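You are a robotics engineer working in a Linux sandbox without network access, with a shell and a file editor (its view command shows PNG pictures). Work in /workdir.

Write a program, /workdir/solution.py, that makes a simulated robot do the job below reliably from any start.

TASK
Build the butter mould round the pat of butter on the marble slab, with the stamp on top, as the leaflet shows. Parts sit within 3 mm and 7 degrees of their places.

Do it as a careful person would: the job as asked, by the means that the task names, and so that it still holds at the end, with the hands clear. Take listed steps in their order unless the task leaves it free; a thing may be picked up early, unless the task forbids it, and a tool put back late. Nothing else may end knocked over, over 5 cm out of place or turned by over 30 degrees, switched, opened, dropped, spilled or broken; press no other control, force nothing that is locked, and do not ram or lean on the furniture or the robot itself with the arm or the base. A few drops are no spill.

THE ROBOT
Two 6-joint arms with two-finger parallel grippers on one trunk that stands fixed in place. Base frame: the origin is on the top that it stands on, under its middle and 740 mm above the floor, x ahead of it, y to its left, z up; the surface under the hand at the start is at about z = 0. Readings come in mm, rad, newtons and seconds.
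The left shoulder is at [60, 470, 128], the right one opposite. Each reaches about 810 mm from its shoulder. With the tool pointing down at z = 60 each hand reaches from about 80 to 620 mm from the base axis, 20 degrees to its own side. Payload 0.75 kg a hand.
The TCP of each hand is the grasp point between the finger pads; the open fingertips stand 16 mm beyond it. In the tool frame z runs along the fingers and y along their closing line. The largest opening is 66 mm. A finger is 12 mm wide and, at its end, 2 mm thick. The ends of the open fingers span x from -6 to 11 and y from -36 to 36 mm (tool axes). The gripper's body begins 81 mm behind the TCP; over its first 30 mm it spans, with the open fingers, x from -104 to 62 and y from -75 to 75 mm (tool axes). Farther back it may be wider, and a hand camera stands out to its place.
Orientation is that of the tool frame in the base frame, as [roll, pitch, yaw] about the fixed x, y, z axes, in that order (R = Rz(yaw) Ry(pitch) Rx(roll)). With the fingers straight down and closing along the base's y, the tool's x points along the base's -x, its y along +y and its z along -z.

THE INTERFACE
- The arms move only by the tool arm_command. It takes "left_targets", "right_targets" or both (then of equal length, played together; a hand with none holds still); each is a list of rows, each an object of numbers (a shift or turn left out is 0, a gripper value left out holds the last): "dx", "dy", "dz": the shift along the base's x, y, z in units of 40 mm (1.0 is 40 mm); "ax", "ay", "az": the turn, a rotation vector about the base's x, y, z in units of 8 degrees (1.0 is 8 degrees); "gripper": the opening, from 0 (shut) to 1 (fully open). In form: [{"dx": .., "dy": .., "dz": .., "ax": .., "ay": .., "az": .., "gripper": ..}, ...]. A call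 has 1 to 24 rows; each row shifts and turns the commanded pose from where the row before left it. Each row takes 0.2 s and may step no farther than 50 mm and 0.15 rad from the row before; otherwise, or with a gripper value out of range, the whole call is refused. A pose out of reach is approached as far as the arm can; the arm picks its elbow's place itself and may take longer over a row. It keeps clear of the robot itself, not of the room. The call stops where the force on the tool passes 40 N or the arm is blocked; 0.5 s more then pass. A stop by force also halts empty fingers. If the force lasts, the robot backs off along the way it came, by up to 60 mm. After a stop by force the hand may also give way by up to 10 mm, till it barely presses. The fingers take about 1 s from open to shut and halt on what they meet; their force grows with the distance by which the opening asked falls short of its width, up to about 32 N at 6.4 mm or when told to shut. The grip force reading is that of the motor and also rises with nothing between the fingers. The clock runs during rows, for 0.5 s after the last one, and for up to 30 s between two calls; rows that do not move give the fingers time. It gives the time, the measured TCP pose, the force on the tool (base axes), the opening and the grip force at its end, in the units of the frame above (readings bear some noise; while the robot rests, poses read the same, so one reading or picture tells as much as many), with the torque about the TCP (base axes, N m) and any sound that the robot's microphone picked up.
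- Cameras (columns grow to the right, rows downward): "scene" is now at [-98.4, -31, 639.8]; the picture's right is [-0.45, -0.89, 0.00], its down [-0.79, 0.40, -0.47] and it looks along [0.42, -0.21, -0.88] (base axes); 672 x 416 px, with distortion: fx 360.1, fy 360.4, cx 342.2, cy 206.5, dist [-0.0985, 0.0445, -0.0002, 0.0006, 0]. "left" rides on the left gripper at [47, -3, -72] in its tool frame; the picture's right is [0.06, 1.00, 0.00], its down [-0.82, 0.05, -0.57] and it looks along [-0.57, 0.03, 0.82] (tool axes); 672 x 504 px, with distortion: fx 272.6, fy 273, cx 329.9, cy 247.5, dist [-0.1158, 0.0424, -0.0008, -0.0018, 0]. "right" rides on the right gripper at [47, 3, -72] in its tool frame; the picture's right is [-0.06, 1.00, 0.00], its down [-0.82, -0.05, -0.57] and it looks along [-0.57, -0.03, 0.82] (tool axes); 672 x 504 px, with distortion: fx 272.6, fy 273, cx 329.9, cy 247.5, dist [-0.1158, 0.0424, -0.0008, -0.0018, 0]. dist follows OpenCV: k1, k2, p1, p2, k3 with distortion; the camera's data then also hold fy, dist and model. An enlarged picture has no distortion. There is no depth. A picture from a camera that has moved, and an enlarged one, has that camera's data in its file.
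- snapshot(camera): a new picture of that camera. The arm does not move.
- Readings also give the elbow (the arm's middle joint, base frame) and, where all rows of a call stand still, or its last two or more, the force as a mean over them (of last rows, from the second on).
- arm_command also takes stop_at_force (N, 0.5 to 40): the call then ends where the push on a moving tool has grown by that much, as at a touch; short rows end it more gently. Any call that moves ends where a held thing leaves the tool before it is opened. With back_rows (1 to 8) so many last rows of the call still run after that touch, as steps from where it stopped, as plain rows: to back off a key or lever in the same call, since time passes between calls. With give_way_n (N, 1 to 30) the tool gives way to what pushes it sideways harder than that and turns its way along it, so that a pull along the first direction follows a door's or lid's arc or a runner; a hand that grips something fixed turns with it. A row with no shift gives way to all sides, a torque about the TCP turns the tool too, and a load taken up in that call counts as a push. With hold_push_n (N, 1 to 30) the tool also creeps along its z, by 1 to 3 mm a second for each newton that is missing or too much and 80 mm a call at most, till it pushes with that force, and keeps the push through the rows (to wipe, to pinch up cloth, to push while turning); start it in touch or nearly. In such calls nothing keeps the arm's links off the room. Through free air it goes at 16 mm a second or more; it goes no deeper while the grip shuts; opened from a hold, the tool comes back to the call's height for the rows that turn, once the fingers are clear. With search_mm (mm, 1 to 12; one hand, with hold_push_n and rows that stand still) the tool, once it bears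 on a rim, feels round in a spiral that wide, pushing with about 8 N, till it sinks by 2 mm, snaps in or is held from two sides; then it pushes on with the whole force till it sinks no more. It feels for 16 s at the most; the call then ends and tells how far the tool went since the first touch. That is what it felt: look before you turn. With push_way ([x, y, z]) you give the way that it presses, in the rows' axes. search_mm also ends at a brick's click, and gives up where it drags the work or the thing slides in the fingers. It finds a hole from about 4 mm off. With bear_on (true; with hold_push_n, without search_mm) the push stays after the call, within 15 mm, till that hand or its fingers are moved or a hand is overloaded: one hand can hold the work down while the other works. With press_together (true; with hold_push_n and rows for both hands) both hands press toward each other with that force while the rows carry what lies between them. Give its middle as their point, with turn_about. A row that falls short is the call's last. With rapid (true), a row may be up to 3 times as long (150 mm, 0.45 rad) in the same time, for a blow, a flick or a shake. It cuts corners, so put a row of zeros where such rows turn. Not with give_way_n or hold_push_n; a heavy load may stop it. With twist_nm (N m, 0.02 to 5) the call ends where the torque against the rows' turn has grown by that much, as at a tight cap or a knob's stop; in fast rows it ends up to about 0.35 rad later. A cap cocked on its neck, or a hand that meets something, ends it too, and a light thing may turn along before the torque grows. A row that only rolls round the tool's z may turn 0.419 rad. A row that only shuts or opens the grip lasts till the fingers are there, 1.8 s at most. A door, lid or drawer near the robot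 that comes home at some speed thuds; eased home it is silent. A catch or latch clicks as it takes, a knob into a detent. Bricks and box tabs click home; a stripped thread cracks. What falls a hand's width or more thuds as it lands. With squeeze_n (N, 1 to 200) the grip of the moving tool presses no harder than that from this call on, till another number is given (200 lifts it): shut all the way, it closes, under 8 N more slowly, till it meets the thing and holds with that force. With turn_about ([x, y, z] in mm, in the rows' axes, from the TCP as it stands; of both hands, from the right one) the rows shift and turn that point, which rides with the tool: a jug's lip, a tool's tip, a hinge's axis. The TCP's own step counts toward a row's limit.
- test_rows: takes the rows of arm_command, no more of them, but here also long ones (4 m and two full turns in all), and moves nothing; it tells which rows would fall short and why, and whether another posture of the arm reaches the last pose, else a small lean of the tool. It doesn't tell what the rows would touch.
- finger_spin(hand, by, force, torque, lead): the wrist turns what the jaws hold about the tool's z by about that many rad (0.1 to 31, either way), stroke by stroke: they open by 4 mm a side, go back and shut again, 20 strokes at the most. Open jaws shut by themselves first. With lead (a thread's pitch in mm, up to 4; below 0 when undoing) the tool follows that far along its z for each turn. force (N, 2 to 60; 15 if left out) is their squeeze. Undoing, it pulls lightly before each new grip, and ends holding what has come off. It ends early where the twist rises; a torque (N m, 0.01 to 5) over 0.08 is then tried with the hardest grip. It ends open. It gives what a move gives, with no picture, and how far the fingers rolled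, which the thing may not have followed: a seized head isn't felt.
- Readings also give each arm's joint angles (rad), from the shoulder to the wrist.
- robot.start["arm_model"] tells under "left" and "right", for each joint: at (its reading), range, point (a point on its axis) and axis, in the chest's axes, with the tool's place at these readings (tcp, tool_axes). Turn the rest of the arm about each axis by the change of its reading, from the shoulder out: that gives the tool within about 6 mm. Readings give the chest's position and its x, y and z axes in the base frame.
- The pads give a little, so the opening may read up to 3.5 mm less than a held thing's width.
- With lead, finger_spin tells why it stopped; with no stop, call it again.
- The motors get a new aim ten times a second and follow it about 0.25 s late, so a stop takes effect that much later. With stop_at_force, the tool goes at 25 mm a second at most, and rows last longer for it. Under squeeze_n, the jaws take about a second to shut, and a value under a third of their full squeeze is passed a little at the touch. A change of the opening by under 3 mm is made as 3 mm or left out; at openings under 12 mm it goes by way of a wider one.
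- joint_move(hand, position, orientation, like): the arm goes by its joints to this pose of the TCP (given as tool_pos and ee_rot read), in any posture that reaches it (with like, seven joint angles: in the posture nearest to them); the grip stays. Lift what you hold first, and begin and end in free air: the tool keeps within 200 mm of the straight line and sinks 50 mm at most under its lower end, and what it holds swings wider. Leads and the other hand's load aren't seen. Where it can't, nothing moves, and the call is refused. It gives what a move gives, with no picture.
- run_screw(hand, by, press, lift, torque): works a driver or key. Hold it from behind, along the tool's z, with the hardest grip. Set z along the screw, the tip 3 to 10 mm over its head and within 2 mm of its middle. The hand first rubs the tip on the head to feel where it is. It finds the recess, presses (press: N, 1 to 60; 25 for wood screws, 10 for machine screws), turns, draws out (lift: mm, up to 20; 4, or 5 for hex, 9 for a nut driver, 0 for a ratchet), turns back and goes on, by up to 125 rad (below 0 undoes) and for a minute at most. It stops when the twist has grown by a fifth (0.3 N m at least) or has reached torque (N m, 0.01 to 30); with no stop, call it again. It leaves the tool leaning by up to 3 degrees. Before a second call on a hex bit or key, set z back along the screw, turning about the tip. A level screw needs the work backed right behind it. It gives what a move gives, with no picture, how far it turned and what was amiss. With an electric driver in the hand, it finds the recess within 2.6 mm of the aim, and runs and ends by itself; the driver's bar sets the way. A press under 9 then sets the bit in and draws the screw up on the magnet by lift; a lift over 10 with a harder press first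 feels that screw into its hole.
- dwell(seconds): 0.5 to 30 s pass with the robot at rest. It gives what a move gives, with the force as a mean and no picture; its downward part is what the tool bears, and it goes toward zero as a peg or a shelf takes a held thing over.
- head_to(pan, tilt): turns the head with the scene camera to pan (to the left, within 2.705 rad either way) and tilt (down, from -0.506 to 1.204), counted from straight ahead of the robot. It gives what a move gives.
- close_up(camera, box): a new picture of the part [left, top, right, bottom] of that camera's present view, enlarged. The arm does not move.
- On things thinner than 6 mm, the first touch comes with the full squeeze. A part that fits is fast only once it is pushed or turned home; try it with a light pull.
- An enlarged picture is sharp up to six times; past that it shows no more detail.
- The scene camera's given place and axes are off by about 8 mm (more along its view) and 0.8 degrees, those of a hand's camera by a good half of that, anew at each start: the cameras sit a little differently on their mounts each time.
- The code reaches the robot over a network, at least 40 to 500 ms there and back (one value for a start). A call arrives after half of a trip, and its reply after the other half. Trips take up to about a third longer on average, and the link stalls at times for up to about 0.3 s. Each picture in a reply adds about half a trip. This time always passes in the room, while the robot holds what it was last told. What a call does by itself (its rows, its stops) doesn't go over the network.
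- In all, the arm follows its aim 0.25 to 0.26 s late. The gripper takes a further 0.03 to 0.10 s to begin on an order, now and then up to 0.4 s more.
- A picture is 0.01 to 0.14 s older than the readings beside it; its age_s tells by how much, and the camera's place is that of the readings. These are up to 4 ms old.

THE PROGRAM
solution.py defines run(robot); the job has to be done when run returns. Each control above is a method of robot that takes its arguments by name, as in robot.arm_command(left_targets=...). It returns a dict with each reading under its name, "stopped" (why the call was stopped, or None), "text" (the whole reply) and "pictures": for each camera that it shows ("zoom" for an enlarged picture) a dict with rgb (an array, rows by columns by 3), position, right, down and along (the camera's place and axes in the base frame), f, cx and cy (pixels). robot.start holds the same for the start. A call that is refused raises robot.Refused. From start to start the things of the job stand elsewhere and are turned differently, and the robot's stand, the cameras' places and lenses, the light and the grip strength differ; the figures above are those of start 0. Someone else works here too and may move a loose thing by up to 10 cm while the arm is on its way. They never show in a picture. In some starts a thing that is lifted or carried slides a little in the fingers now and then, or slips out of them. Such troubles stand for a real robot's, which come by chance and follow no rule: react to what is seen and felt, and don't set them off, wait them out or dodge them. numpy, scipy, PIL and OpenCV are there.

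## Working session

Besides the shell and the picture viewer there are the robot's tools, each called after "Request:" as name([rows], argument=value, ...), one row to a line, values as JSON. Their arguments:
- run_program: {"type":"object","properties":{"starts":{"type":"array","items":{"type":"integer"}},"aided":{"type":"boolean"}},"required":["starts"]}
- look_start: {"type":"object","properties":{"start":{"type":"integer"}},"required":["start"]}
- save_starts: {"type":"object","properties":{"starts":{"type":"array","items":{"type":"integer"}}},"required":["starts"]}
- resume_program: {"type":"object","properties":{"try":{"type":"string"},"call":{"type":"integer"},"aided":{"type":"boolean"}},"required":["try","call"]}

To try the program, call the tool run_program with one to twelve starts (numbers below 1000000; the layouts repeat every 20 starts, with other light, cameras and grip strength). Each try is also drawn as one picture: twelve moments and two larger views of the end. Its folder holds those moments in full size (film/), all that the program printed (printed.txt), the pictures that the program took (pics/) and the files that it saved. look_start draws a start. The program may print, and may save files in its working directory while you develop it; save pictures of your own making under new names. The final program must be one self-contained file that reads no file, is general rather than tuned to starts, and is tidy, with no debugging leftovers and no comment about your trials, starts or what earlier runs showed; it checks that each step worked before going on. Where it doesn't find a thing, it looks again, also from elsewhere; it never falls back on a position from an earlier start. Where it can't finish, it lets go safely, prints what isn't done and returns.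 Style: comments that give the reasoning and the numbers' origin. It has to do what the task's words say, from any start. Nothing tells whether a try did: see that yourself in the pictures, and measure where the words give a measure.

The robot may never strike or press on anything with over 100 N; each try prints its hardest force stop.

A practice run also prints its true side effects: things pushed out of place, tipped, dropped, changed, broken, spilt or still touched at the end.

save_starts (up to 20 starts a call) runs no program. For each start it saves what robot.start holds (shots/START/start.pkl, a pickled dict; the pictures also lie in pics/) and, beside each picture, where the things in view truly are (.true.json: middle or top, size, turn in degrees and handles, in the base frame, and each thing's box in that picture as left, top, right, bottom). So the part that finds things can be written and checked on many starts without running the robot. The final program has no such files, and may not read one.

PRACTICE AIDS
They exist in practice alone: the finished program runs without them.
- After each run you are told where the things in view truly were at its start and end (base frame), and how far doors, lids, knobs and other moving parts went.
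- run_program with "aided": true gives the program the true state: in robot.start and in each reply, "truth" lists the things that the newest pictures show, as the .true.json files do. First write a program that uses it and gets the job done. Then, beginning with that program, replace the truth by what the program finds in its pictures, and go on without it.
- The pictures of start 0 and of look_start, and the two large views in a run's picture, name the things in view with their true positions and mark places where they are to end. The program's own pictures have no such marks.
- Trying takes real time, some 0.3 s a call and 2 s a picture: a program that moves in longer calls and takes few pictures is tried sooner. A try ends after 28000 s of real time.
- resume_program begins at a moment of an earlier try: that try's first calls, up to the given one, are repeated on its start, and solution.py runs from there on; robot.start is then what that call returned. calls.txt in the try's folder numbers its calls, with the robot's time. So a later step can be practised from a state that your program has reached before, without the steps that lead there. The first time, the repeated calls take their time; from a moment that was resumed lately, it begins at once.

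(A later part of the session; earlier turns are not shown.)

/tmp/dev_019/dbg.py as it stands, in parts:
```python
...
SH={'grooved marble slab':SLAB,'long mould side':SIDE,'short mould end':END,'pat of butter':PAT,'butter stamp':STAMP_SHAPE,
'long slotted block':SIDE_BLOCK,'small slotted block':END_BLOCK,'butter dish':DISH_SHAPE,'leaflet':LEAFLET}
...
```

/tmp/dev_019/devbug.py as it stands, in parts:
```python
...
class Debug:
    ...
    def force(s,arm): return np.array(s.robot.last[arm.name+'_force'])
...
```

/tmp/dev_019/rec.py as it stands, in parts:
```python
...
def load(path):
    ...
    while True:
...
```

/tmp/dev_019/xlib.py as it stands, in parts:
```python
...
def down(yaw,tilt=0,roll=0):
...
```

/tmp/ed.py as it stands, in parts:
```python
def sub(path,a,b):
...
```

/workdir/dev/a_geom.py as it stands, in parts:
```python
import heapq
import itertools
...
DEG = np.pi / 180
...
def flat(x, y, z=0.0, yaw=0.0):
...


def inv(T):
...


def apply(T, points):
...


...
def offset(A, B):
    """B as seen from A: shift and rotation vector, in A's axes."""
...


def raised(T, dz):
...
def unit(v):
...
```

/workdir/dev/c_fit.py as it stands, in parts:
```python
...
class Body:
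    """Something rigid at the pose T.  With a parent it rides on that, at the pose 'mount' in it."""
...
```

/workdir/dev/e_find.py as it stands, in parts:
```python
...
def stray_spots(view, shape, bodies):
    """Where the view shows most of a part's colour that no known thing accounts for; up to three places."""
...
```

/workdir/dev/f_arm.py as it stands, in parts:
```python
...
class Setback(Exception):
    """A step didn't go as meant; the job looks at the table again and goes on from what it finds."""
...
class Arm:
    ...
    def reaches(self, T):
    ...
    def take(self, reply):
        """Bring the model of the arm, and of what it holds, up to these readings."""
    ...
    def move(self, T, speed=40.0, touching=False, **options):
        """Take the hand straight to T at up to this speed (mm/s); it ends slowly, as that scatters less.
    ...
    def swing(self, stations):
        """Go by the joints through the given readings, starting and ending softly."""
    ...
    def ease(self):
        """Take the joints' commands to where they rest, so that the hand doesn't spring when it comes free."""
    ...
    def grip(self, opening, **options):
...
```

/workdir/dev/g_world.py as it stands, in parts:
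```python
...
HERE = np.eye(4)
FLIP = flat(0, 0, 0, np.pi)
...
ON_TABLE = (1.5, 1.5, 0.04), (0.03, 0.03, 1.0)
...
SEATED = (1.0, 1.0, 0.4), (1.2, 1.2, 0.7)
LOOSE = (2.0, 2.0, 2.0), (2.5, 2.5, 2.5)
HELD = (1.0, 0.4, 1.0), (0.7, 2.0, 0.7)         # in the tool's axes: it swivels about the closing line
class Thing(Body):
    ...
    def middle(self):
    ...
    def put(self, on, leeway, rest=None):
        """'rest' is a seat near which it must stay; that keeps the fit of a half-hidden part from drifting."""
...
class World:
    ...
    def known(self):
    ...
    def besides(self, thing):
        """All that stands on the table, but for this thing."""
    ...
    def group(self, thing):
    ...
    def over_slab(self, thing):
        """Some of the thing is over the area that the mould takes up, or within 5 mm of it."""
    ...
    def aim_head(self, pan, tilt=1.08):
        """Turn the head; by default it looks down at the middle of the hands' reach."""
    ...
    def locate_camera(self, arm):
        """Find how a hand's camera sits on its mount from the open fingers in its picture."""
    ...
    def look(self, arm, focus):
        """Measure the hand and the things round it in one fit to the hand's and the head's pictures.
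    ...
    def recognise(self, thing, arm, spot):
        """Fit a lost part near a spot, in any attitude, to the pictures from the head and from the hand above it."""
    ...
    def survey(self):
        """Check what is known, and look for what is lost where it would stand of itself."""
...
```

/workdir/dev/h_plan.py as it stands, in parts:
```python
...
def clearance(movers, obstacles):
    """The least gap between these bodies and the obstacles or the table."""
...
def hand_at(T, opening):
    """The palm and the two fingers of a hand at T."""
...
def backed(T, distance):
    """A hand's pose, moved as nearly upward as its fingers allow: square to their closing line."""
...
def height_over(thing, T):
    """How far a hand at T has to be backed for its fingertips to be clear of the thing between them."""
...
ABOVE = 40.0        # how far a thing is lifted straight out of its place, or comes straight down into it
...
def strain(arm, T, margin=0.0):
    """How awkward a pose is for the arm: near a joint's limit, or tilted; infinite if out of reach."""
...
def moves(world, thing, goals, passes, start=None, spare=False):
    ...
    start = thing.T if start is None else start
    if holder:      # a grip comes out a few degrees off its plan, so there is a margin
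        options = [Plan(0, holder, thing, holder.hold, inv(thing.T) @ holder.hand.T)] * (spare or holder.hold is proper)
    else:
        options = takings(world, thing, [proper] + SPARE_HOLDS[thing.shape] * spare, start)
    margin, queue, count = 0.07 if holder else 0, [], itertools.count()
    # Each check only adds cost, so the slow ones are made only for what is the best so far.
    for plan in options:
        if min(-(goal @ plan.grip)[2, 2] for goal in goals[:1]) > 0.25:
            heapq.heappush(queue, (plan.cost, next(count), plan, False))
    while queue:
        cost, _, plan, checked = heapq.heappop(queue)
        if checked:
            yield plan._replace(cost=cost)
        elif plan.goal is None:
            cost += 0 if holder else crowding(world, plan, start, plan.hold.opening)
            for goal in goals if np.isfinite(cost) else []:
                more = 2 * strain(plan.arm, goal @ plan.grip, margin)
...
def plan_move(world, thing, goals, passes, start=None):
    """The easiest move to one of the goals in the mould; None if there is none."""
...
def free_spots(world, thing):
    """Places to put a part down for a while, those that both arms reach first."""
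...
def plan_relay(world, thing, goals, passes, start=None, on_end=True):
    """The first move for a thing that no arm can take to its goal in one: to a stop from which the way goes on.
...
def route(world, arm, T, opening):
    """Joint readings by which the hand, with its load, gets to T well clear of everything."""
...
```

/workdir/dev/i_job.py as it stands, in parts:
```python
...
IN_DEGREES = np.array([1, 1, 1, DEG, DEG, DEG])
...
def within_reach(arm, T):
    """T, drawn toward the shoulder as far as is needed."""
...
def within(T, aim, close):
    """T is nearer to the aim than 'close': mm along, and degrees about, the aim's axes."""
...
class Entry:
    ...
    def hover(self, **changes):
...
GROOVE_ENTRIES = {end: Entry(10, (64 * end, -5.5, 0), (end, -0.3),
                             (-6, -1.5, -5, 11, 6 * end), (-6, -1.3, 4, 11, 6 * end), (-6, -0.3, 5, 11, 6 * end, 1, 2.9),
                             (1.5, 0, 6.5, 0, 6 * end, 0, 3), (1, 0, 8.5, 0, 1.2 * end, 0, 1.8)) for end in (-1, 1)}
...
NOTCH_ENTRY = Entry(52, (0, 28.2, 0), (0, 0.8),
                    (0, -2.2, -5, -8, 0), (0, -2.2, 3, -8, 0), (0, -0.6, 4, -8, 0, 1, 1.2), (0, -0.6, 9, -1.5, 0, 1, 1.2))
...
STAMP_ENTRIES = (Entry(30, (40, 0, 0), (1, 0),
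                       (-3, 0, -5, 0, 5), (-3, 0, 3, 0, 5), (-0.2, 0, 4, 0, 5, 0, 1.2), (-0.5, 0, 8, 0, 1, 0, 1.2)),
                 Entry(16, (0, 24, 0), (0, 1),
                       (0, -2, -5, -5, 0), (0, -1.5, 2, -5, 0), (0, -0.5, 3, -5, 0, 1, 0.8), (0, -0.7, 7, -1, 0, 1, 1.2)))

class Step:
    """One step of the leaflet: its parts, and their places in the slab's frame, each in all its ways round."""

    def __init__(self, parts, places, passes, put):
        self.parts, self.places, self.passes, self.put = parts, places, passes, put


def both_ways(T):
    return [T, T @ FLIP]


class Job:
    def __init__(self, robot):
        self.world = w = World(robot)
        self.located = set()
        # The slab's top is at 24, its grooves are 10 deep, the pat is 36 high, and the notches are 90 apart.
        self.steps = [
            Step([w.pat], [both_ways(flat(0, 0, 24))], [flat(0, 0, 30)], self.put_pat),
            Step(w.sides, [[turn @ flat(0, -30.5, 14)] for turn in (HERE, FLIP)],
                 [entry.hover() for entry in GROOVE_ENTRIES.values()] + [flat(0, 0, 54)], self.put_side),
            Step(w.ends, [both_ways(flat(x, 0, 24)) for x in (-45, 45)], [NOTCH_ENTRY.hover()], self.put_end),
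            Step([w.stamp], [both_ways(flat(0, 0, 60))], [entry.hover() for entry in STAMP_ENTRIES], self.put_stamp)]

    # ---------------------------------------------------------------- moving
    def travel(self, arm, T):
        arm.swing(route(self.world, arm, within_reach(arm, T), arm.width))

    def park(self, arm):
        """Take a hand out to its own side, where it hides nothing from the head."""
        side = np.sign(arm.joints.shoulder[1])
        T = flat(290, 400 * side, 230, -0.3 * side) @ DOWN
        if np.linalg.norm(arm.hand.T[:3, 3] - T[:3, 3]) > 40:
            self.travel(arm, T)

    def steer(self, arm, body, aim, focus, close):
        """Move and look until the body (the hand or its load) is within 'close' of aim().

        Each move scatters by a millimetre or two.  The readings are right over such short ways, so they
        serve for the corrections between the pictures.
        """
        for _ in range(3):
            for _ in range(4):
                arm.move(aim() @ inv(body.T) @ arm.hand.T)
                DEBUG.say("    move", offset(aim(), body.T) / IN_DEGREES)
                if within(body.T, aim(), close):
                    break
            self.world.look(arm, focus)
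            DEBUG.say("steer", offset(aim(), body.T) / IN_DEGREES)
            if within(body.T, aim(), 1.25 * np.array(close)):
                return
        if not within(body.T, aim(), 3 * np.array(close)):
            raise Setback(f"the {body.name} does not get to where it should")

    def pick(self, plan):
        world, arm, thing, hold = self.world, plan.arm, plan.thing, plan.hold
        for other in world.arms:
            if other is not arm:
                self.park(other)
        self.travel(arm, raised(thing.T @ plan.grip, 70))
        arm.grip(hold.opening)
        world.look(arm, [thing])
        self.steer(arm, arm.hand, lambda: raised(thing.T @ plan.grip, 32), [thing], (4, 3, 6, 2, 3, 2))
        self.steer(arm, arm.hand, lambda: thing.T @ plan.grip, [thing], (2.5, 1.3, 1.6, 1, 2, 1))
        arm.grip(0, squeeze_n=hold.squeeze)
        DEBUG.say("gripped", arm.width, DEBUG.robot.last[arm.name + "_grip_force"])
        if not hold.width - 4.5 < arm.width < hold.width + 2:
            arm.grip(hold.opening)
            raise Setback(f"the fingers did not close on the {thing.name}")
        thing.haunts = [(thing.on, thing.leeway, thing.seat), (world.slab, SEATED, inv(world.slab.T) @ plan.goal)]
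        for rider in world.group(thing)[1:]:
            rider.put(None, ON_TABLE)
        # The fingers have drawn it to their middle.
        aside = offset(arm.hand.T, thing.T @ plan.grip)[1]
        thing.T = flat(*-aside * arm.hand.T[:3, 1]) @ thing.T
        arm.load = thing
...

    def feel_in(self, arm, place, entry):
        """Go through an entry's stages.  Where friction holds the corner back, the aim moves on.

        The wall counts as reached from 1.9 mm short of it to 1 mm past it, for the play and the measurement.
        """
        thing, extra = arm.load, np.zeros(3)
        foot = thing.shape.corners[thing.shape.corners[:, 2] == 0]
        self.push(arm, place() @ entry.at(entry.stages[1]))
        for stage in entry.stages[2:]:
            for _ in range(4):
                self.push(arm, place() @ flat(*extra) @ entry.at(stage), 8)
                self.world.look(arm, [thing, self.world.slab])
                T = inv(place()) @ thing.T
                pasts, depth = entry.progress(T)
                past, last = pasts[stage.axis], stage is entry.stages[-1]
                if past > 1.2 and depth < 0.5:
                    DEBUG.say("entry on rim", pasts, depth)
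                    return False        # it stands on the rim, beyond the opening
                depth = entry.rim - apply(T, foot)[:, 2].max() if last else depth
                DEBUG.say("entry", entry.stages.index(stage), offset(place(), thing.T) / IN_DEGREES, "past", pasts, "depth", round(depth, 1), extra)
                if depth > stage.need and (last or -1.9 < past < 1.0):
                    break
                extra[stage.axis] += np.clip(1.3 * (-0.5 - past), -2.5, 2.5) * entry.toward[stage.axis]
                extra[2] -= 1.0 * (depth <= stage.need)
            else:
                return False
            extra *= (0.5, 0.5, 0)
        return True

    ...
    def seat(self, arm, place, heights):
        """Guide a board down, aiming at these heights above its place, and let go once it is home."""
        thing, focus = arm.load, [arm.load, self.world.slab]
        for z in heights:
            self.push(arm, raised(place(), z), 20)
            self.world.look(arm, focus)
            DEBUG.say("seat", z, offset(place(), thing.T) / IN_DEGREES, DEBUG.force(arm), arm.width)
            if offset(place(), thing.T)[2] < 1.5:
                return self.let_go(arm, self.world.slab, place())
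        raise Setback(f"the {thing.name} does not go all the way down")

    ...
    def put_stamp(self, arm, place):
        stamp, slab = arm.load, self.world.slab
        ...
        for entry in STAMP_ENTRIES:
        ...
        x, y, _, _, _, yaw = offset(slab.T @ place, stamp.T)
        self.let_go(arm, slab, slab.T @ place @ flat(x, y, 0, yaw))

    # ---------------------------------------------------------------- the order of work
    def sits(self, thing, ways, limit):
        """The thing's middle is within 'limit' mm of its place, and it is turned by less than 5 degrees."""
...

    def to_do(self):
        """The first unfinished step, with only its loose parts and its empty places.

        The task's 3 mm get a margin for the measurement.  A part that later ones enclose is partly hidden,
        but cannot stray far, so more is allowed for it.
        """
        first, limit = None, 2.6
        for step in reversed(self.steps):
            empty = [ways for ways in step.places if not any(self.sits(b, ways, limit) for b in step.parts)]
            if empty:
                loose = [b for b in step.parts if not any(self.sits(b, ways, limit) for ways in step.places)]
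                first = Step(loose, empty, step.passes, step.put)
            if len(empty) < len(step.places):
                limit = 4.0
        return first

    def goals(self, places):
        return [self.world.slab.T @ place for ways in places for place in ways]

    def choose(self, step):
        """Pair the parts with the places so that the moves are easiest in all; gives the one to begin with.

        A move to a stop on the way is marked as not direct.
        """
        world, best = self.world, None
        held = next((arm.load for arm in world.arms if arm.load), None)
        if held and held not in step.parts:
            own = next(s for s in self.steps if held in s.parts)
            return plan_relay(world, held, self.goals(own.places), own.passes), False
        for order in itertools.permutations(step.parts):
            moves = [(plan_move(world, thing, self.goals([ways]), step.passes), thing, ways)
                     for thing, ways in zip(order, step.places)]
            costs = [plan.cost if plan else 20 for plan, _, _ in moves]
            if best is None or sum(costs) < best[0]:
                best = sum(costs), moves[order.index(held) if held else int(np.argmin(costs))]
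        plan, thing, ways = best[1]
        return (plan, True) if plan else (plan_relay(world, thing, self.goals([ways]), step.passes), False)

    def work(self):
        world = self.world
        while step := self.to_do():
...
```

```bash
cd /tmp && cat > /tmp/e7.py <<'EOF'
from ed import sub
import re
sub('h_plan.py','''        if min(-(goal @ plan.grip)[2, 2] for goal in goals[:1]) > 0.25:
''','''        if (goals[0] @ plan.grip)[2, 2] < -0.2:
''')
p='/workdir/dev/i_job.py'; s=open(p).read()
def between(a,b,new):
    global s
    i=s.index(a); j=s.index(b,i) if b else len(s); s=s[:i]+new+s[j:]
between('class Step:','def both_ways','''# One step of the leaflet: its parts; their places in the slab's frame, each in all its ways round; the poses
# on the way in; the method that puts a part there; and how near (mm) it has to be seen to count as in place.
Step = namedtuple("Step", "parts places passes put limit")


''')
between('class Job:','    def steer(','''class Job:
    MOST_PICKS = 30     # six parts, and spare tries for each

    def __init__(self, robot):
        self.world = w = World(robot)
        self.picks = 0
        # The slab's top is at 24, its grooves are 10 deep, the pat is 36 high, and the notches are 90 apart.
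        # The task's 3 mm get a margin for the measurement, and more for the pat, which the boards may nudge.
        self.steps = [
            Step([w.pat], [both_ways(flat(0, 0, 24))], [flat(0, 0, 30)], self.put_pat, 2.1),
            Step(w.sides, [[turn @ flat(0, -30.5, 14)] for turn in (HERE, FLIP)],
                 [entry.hover() for entry in GROOVE_ENTRIES.values()] + [flat(0, 0, 54)], self.put_side, 2.6),
            Step(w.ends, [both_ways(flat(x, 0, 24)) for x in (-45, 45)], [NOTCH_ENTRY.hover()], self.put_end, 2.6),
            Step([w.stamp], [both_ways(flat(0, 0, 60))], [entry.hover() for entry in STAMP_ENTRIES], self.put_stamp, 2.6)]

    # ---------------------------------------------------------------- moving
    def travel(self, arm, T):
        arm.swing(route(self.world, arm, within_reach(arm, T), arm.width))

    def park(self, arm, x=290, y=400):
        """Take a hand out to its own side, where it hides nothing from the head."""
        side = np.sign(arm.joints.shoulder[1])
        T = flat(x, y * side, 230, -0.3 * side) @ DOWN
        if np.linalg.norm(arm.hand.T[:3, 3] - T[:3, 3]) > 40:
            self.travel(arm, T)

    def go_over(self, arm, T, opening):
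        """Take an empty hand to T, with the other one out of its way."""
        self.park(next(other for other in self.world.arms if other is not arm))
        self.travel(arm, T)
        arm.grip(opening)

''')
between('    def steer(','    def feel_in(','''    def steer(self, arm, body, aim, focus, close):
        """Move and look until the body (the hand, or something that rides on it) is within 'close' of aim().

        Each move scatters by a millimetre or two.  The readings are right over such short ways, so they
        serve for the corrections between the pictures.
        """
        for _ in range(3):
            for _ in range(4):
                arm.move(aim() @ inv(body.place) @ arm.hand.T)
                DEBUG.say("    move", offset(aim(), body.place) / IN_DEGREES)
                if within(body.place, aim(), close):
                    break
            self.world.look(arm, focus)
            DEBUG.say("steer", offset(aim(), body.place) / IN_DEGREES)
            if within(body.place, aim(), 1.25 * np.array(close)):
                return
        if not within(body.place, aim(), 3 * np.array(close)):
            raise Setback(f"the {body.name} does not get to where it should")

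    def approach(self, plan):
        T = plan.thing.T @ plan.grip
        self.go_over(plan.arm, backed(T, height_over(plan.thing, T) + 55), plan.hold.opening)
        self.world.look(plan.arm, [plan.thing])

    def pick(self, plan):
        """From above the thing: come down round it, grip it, and lift it clear."""
        world, arm, thing, hold = self.world, plan.arm, plan.thing, plan.hold
        self.picks += 1
        over = height_over(thing, thing.T @ plan.grip)
        # Fingers that barely span the thing stop once more, just above it.
        stops = [(over + 17, (4, 3, 6, 2, 3, 2))] + [(over + 4, (3, 0.9, 2, 1, 2, 1))] * int(hold.opening < hold.width + 14)
        for height, close in stops + [(0, (2.5, 1.3, 1.6, 1, 2, 1))]:
            self.steer(arm, arm.hand, lambda: backed(thing.T @ plan.grip, height), [thing], close)
        arm.ease()
        arm.grip(0, squeeze_n=hold.squeeze)
        DEBUG.say("gripped", arm.width, DEBUG.robot.last[arm.name + "_grip_force"])
        if not hold.width - 4.5 < arm.width < hold.width + 2:
            arm.grip(hold.opening)
            raise Setback(f"the fingers did not close on the {thing.name}")
        thing.haunts = [(thing.on, thing.leeway, thing.seat)]
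        for rider in world.group(thing)[1:]:
            rider.put(None, ON_TABLE)
        # The fingers have drawn it to their middle.
        aside = offset(arm.hand.T, thing.T @ plan.grip)[1]
        thing.T = flat(*-aside * arm.hand.T[:3, 1]) @ thing.T
        arm.load, arm.hold, arm.troubles = thing, hold, 0
        thing.put(arm.hand, HELD)
        lifts = (dz for dz in np.arange(ABOVE, 90, 5)
                 if clearance([Body("load", thing.shape, raised(thing.T, dz))], world.besides(thing)) > 8)
        arm.move(raised(arm.hand.T, next(lifts, 90)))
        world.look(arm, [thing])
        DEBUG.say("in hand", offset(plan.grip, inv(thing.T) @ arm.hand.T) / IN_DEGREES)

    def let_go(self, arm, base, rest):
        """Open the fingers a little, and leave straight upward.  'rest' is where the load will settle, if known."""
        thing, arm.load = arm.load, None
        if rest is None:
            thing.put(base, LOOSE)
        elif base is None:
            thing.put(None, ON_TABLE)
        else:
            thing.put(base, SEATED, inv(base.T) @ rest)
        thing.T = thing.T if rest is None else rest
        arm.grip(min(arm.width + 14, FULL_OPENING))
        arm.move(within_reach(arm, backed(arm.hand.T, height_over(thing, arm.hand.T) + 28)))
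        self.world.look(arm, [thing])

    def bring(self, arm, T, focus):
        self.travel(arm, T @ inv(arm.load.T) @ arm.hand.T)
        self.world.look(arm, focus)

    def push(self, arm, T, speed=12):
        """Aim the load at T, whatever it meets on the way: the soft joints give, at 1 to 3 N a mm."""
        arm.move(T @ inv(arm.load.T) @ arm.hand.T, speed, touching=True)

    def set_down(self, arm, place, base, close):
        """Stand the load gently on a level top, within 'close' of place()."""
        thing, focus = arm.load, [arm.load] + [base] * (base is not None)
        # Its foot is a level frame under its middle, whichever way up it is to stand.
        under = flat(*apply(place(), thing.shape.middle)[:2], apply(place(), thing.shape.corners)[:, 2].min())
        foot = Body(thing.name, parent=thing, mount=inv(place()) @ under)

        def spot(height=0):
            return raised(place(), height) @ foot.mount

        self.bring(arm, raised(place(), 45), focus)
        self.steer(arm, foot, lambda: spot(14), focus, (3, 3, 4, 1.5, 1.5, 2))
        for leniency in (1, 1, 1.2, 1.5, 2):
            self.steer(arm, foot, lambda: spot(4), focus, (close, close, 2, 1, 1, close))
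            self.push(arm, raised(place(), 0.3))
            if offset(spot(), foot.place)[2] > 1.8:
                self.push(arm, raised(place(), -1.2))
            self.world.look(arm, focus)
            DEBUG.say("down", offset(spot(), foot.place) / IN_DEGREES, DEBUG.force(arm))
            if within(foot.place, spot(), leniency * np.array((close, close, 2.2, 2, 2, 2 * close))):
                break
            arm.move(raised(arm.hand.T, 4))
        else:
            raise Setback(f"the {thing.name} does not come to stand")
        x, y, _, _, _, yaw = offset(spot(), foot.place)
        self.let_go(arm, base, spot() @ flat(x, y, 0, yaw) @ inv(foot.mount))

    def put_aside(self, arm):
        """Put the load down on a free spot by feel alone; where it then lies has to be found out."""
        world, thing = self.world, arm.load
        plan = self.relay(thing)
        lowest = apply(thing.T, thing.shape.corners)[:, 2].min()
        as_it_hangs = flat(*free_spots(world, thing)[0][:2, 3] - thing.middle[:2], -lowest) @ arm.hand.T
        T = within_reach(arm, plan.goal @ plan.grip if plan else as_it_hangs)
        self.travel(arm, raised(T, 60))
        with contextlib.suppress(Setback):      # the touch ends the move
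            arm.move(raised(T, -5), 20, stop_at_force=6)
        self.count_as_lost(arm)
        arm.grip(min(arm.hold.width + 20, FULL_OPENING))
        arm.move(within_reach(arm, raised(arm.hand.T, 90)))

    def count_as_lost(self, arm):
        self.world.lost.add(arm.load)
        arm.load.put(None, LOOSE)
        arm.load = None

''')
s=s.replace('''                return self.let_go(arm, self.world.slab, place())
''','''                arm.ease()
                return self.let_go(arm, self.world.slab, place())
''').replace('''        self.let_go(arm, slab, slab.T @ place @ flat(x, y, 0, yaw))
''','''        arm.ease()
        self.let_go(arm, slab, slab.T @ place @ flat(x, y, 0, yaw))
''')
between('    def to_do(self):',None,'''    def to_do(self):
        """The first unfinished step, with only its loose parts and its empty places.

        A part that later ones enclose is partly hidden, but cannot stray far, so more is allowed for it.
        """
        first, enclosed = None, False
        for step in reversed(self.steps):
            limit = 3.2 if enclosed else step.limit
            empty = [ways for ways in step.places if not any(self.sits(b, ways, limit) for b in step.parts)]
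            if empty:
                loose = [b for b in step.parts if not any(self.sits(b, ways, limit) for ways in step.places)]
                first = step._replace(parts=loose, places=empty)
            enclosed = enclosed or len(empty) < len(step.places)
        return first

    def goals(self, places):
        return [self.world.slab.T @ place for ways in places for place in ways]

    def relay(self, thing, places=None):
        own = next(step for step in self.steps if thing in step.parts)
        return plan_relay(self.world, thing, self.goals(places or own.places), own.passes)

    def choose(self, step):
        """The next move.  What is in a hand comes first, and then what is in the way on the slab, from the top down.

        Otherwise the step's parts are paired with its places so that their moves are easiest in all.
        """
        world, best = self.world, None
        holder = next((arm for arm in world.arms if arm.load), None)
        later = self.steps[[s.put for s in self.steps].index(step.put) + 1:]
        in_the_way = [b for s in [step] + later for b in s.parts if world.over_slab(b)]
        first = holder.load if holder else in_the_way[-1] if in_the_way else None
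        # A grip that has twice been no good is given up for a fresh one.
        if first and (first not in step.parts or world.missing or (holder and holder.troubles > 1)):
            return self.relay(first)
        if world.missing:
            raise Setback("not found: " + ", ".join(b.name for b in world.missing))
        for order in itertools.permutations(step.parts):
            pairs = [(plan_move(world, thing, self.goals([ways]), step.passes), thing, ways)
                     for thing, ways in zip(order, step.places)]
            costs = [plan.cost if plan else 20 for plan, _, _ in pairs]
            if best is None or sum(costs) < best[0]:
                best = sum(costs), pairs[order.index(first) if first else int(np.argmin(costs))]
        plan, thing, ways = best[1]
        return plan or self.relay(thing, [ways])

    def work(self):
        """Pick and place until the leaflet's steps are done, as far as the hands' cameras show."""
        world = self.world
        while step := self.to_do():
            plan = self.choose(step)
            if plan is None:
                raise Setback(f"no arm can bring the {step.parts[0].name}")
            arm, thing, place = plan.arm, plan.thing, inv(world.slab.T) @ plan.goal
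            DEBUG.say("PLAN", thing.name, arm.name, round(plan.cost, 1), plan.direct, plan.hold.width, plan.goal[:3, 3], "held" if arm.load else "")
            if arm.load is None:
                if self.picks >= self.MOST_PICKS:
                    raise Setback("too many tries")
                self.approach(plan)
                still = self.to_do()        # the closer look may show that the part sits well after all
                if still and still.parts == step.parts:
                    self.pick(plan)
            elif plan.direct:
                thing.haunts = thing.haunts[:1] + [(world.slab, SEATED, place)]
                step.put(arm, place)
                DEBUG.say("PUT", thing.name, offset(world.slab.T @ place, thing.T) / IN_DEGREES, "pat", offset(world.slab.T, world.pat.T)[:3])
            else:
                on_slab = apply(plan.goal, thing.shape.corners)[:, 2].min() > 12
                self.set_down(arm, lambda: plan.goal, world.slab if on_slab else None, 3)
                if world.missing:
                    return

    # ---------------------------------------------------------------- taking stock
    def stand_back(self):
        """Lift the hands clear of the things, with whatever they still hold."""
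        reply = self.world.robot.dwell(seconds=2.0)     # fingers that have lost their load get time to shut
        for arm in self.world.arms:
            arm.take(reply)
            arm.troubles += 1
            if arm.slipped:
                self.count_as_lost(arm)
            if arm.hand.T[2, 3] < 170:
                arm.move(within_reach(arm, backed(arm.hand.T, min(70, 180 - arm.hand.T[2, 3]))))

    def viewpoint(self, spot):
        """An empty hand, and a pose for it well above all parts, from which its camera looks down on a spot."""
        options = []
        for arm, back in itertools.product(self.world.arms, (30, 80, 130)):
            way = unit(spot[:2] - arm.joints.shoulder[:2])
            T = within_reach(arm, flat(*spot[:2] - back * way, 190, np.arctan2(way[1], way[0])) @ DOWN)
            if arm.load is None and arm.reaches(T) and clearance(hand_at(T, FULL_OPENING), self.world.besides(None)) > 25:
                options.append((strain(arm, T) + np.linalg.norm(spot[:2] - T[:2, 3]) / 40, arm, T))
        return min(options, key=lambda option: option[0])[1:] if options else (None, None)

    def search(self, thing):
        """Look for a part, from the head and from a hand, wherever its colour shows and where it was last seen."""
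        world, last = self.world, thing.middle
        spots = sorted(stray_spots(world.overview, thing.shape, world.bodies), key=lambda s: np.linalg.norm(s - last))
        for spot in spots + [last] * all(np.linalg.norm((s - last)[:2]) > 50 for s in spots):
            arm, T = self.viewpoint(spot)
            DEBUG.say("search", thing.name, spot, arm and arm.name)
            if arm is not None:
                self.go_over(arm, T, FULL_OPENING)
                found = world.recognise(thing, arm, spot)
                self.park(arm)
                if found:
                    return

    def take_stock(self):
        """Find out how everything stands.  For what doesn't show, the head turns and the hands stand elsewhere."""
        world = self.world
        self.stand_back()
        for arm in world.arms:
            if arm.load is not None and arm.troubles > 2:
                self.put_aside(arm)
        for pan, parking in ((0, (290, 400)), (0.4, (230, 300)), (-0.4, (300, 470))):
            for arm in world.arms:
                self.park(arm, *parking)
                if not arm.located and arm.load is None:
                    arm.grip(FULL_OPENING)
                    world.locate_camera(arm)
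            world.aim_head(pan)
            world.survey()
            for seek in (world.find_at_haunts, self.search):
                for thing in world.missing if world.surveyed and world.slab not in world.lost else []:
                    seek(thing)
            if not world.missing and all(arm.located for arm in world.arms):
                break
        world.surveyed = True
        if pan:
            world.aim_head(0)
        if world.slab in world.lost:
            raise Setback("the slab is not to be seen")

    def give_up(self):
        """Put down what is still held, take the hands clear, and say what is left to do."""
        with contextlib.suppress(Setback):
            self.stand_back()
        for arm in self.world.arms:
            with contextlib.suppress(Setback):
                if arm.load is not None:
                    self.put_aside(arm)
                self.park(arm)
        loose = [b.name for step in self.steps for b in step.parts if not any(self.sits(b, w, 3) for w in step.places)]
        print("Not finished.  Not in place:", ", ".join(loose) or "none seen, but the last check failed")


def run(robot):
    job = Job(robot)
    for _ in range(16):     # rounds of looking and working; two are enough if nothing goes wrong
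        try:
            job.take_stock()
            if job.to_do() is None:
                print("The mould is built.")
                return
            job.work()
        except (Setback, robot.Refused, np.linalg.LinAlgError) as trouble:
            print("Looking again:", trouble)
            DEBUG.say("SETBACK", trouble)
    job.give_up()
''')
open(p,'w').write(s)
EOF
python /tmp/e7.py; sed -i 's/^import heapq$/import contextlib\nimport heapq/' /workdir/dev/a_geom.py
cat > /tmp/t5.py <<'EOF'
import sys; sys.path.insert(0,'/workdir/dev')
from i_job import *
import pickle,json,time
from dbg import SH
DEBUG.out='/tmp/dump'
class R: pass
def job(s):
    r=R(); r.start=pickle.load(open(f'/workdir/shots/{s}/start.pkl','rb')); jb=Job(r); w=jb.world
    tr={}
    for c in('scene','left','right'):
        j=json.load(open(f'/workdir/shots/{s}/pics/000_{c}.true.json'))
        for t in (j if isinstance(j,list) else j['things']): tr[(t['name'],round(t['centre'][0]))]=t
    for t in tr.values():
        if t['name'] not in SH: continue
        b=next(b for b in w.things+[w.leaflet] if b.shape is SH[t['name']] and b in w.lost)
        b.T=flat(*t['centre'][:2],t['foot_top_z'][0],t['yaw']*DEG); w.lost.discard(b)
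    return jb
def play(j,n=14,until=None):
    out=[]
    for k in range(n):
        st=j.to_do()
        if not st or (until and until(st)): break
        p=j.choose(st)
        if p is None: out.append('NONE'); break
        z=(p.thing.T@p.grip)[2,2]; z2=(p.goal@p.grip)[2,2]
        out.append(f'{p.thing.name.split()[-1][:3]}:{p.arm.name[0]}{np.arccos(-z)/DEG:2.0f}/{p.cost:4.1f}'+('' if p.direct else f' VIA w{p.hold.width:.0f} {np.arccos(-z2)/DEG:.0f} {p.goal[:2,3].round()}'+('' if p.goal[2,2]>.9 else 'END')))
        p.thing.T=p.goal
    return out
if __name__=='__main__':
  for s in map(int,sys.argv[1:] or range(20)):
    j=job(s); t0=time.time()
    print(s,*play(j),len(j.world.lost),round(time.time()-t0,1))
EOF
mkdir -p /tmp/dump; python /tmp/t5.py
```

```text
0 but:l18/ 1.4 sid:r 0/ 0.3 sid:r 0/ 0.3 end:l12/ 1.0 end:r24/ 2.1 sta:r 0/ 0.1 0 0.4
1 but:l18/ 1.4 sid:r 0/ 0.3 sid:r 0/ 0.4 end:r 0/ 0.5 end:l 6/ 1.0 sta:r 0/ 0.1 0 0.4
2 but:l12/ 0.9 sid:r 0/ 0.3 sid:r12/ 0.9 end:l 6/ 0.5 end:r18/ 1.1 sta:r 6/ 0.3 0 0.5
3 but:l 0/ 0.3 sid:r 6/ 0.6 sid:r 6/ 0.6 end:l 0/ 0.2 end:l 6/ 0.6 sta:r 6/ 0.4 0 0.4
4 but:l12/ 0.8 sid:r 0/ 0.3 sid:r 0/ 0.4 end:l 6/ 0.4 end:l18/ 1.5 sta:r 0/ 0.2 0 0.4
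5 but:l 0/ 0.2 sid:r 6/ 0.7 sid:r18/ 2.3 end:l 0/ 0.1 end:l 0/ 0.2 sta:r12/ 0.7 0 0.4
6 but:l 0/ 0.4 sid:r 0/ 0.4 sid:r 0/ 0.8 end:l 0/ 0.2 end:l 6/ 1.7 sta:r 6/ 0.5 0 0.5
7 but:l24/ 2.8 sid:r 6/ 0.5 sid:r 0/ 0.7 end:r12/ 1.1 end:l18/ 1.2 sta:r 6/ 0.4 0 0.4
8 but:l30/ 2.7 sid:r 0/ 0.5 sid:r12/ 0.9 end:l24/ 2.5 end:l 0/ 0.5 VIA w8 0 [140.  40.] end:r 6/ 0.4 sta:r 6/ 0.5 0 1.1
9 but:l18/ 1.4 sid:r 0/ 0.3 sid:r30/ 2.3 end:l12/ 0.8 end:l30/ 2.9 sta:r 6/ 0.5 0 0.4
10 but:l36/ 5.1 sid:r 6/ 0.6 sid:r 0/ 0.8 end:r 0/ 0.4 end:l18/ 1.2 sta:r 6/ 0.4 0 0.5
11 but:l 6/ 0.5 sid:r 0/ 0.3 sid:r 0/ 0.6 end:l 6/ 0.3 end:l12/ 0.8 sta:r 6/ 0.3 0 0.4
12 but:l 0/ 0.3 sid:r 0/ 0.5 sid:r 6/ 0.8 end:l 0/ 0.2 end:l 6/ 0.7 sta:r 6/ 0.5 0 0.3
13 but:l 0/ 0.4 sid:r 0/ 0.4 sid:r 0/ 0.6 end:l 0/ 0.2 end:l12/ 0.8 sta:r 6/ 0.3 0 0.4
14 but:l12/ 0.7 sid:r 0/ 0.3 sid:r 0/ 0.4 end:l 0/ 0.4 end:r30/ 2.8 sta:r 0/ 0.3 0 0.4
15 but:l12/ 1.0 sid:r 0/ 0.3 sid:r 0/ 0.4 end:l 6/ 0.7 end:l 0/ 0.4 VIA w8 0 [140.  40.] end:r 0/ 0.3 sta:rnan/ 0.2 0 1.3
16 but:l 6/ 0.4 sid:r12/ 1.5 sid:r24/ 2.2 end:l 0/ 0.2 end:l 6/ 0.6 sta:l12/ 0.9 0 0.5
17 but:l12/ 0.8 sid:r 0/ 0.3 sid:r 0/ 0.4 end:l 0/ 0.5 end:l 0/ 2.5 VIA w8 0 [340. 120.] end:r30/ 2.3 sta:r 0/ 0.3 0 9.1
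18 but:l 0/ 0.2 sid:r 6/ 0.6 sid:l24/ 2.6 end:l 0/ 0.2 end:l 0/ 0.3 sta:l 0/ 0.2 2 0.3
19 but:l 0/ 0.2 sid:r 6/ 0.7 sid:r 6/ 0.8 end:l 0/ 0.2 end:l 0/ 0.3 sta:r 6/ 0.6 0 0.3/tmp/t5.py:26: RuntimeWarning: invalid value encountered in arccos
  out.append(f'{p.thing.name.split()[-1][:3]}:{p.arm.name[0]}{np.arccos(-z)/DEG:2.0f}/{p.cost:4.1f}'+('' if p.direct else f' VIA w{p.hold.width:.0f} {np.arccos(-z2)/DEG:.0f} {p.goal[:2,3].round()}'+('' if p.goal[2,2]>.9 else 'END')))
```

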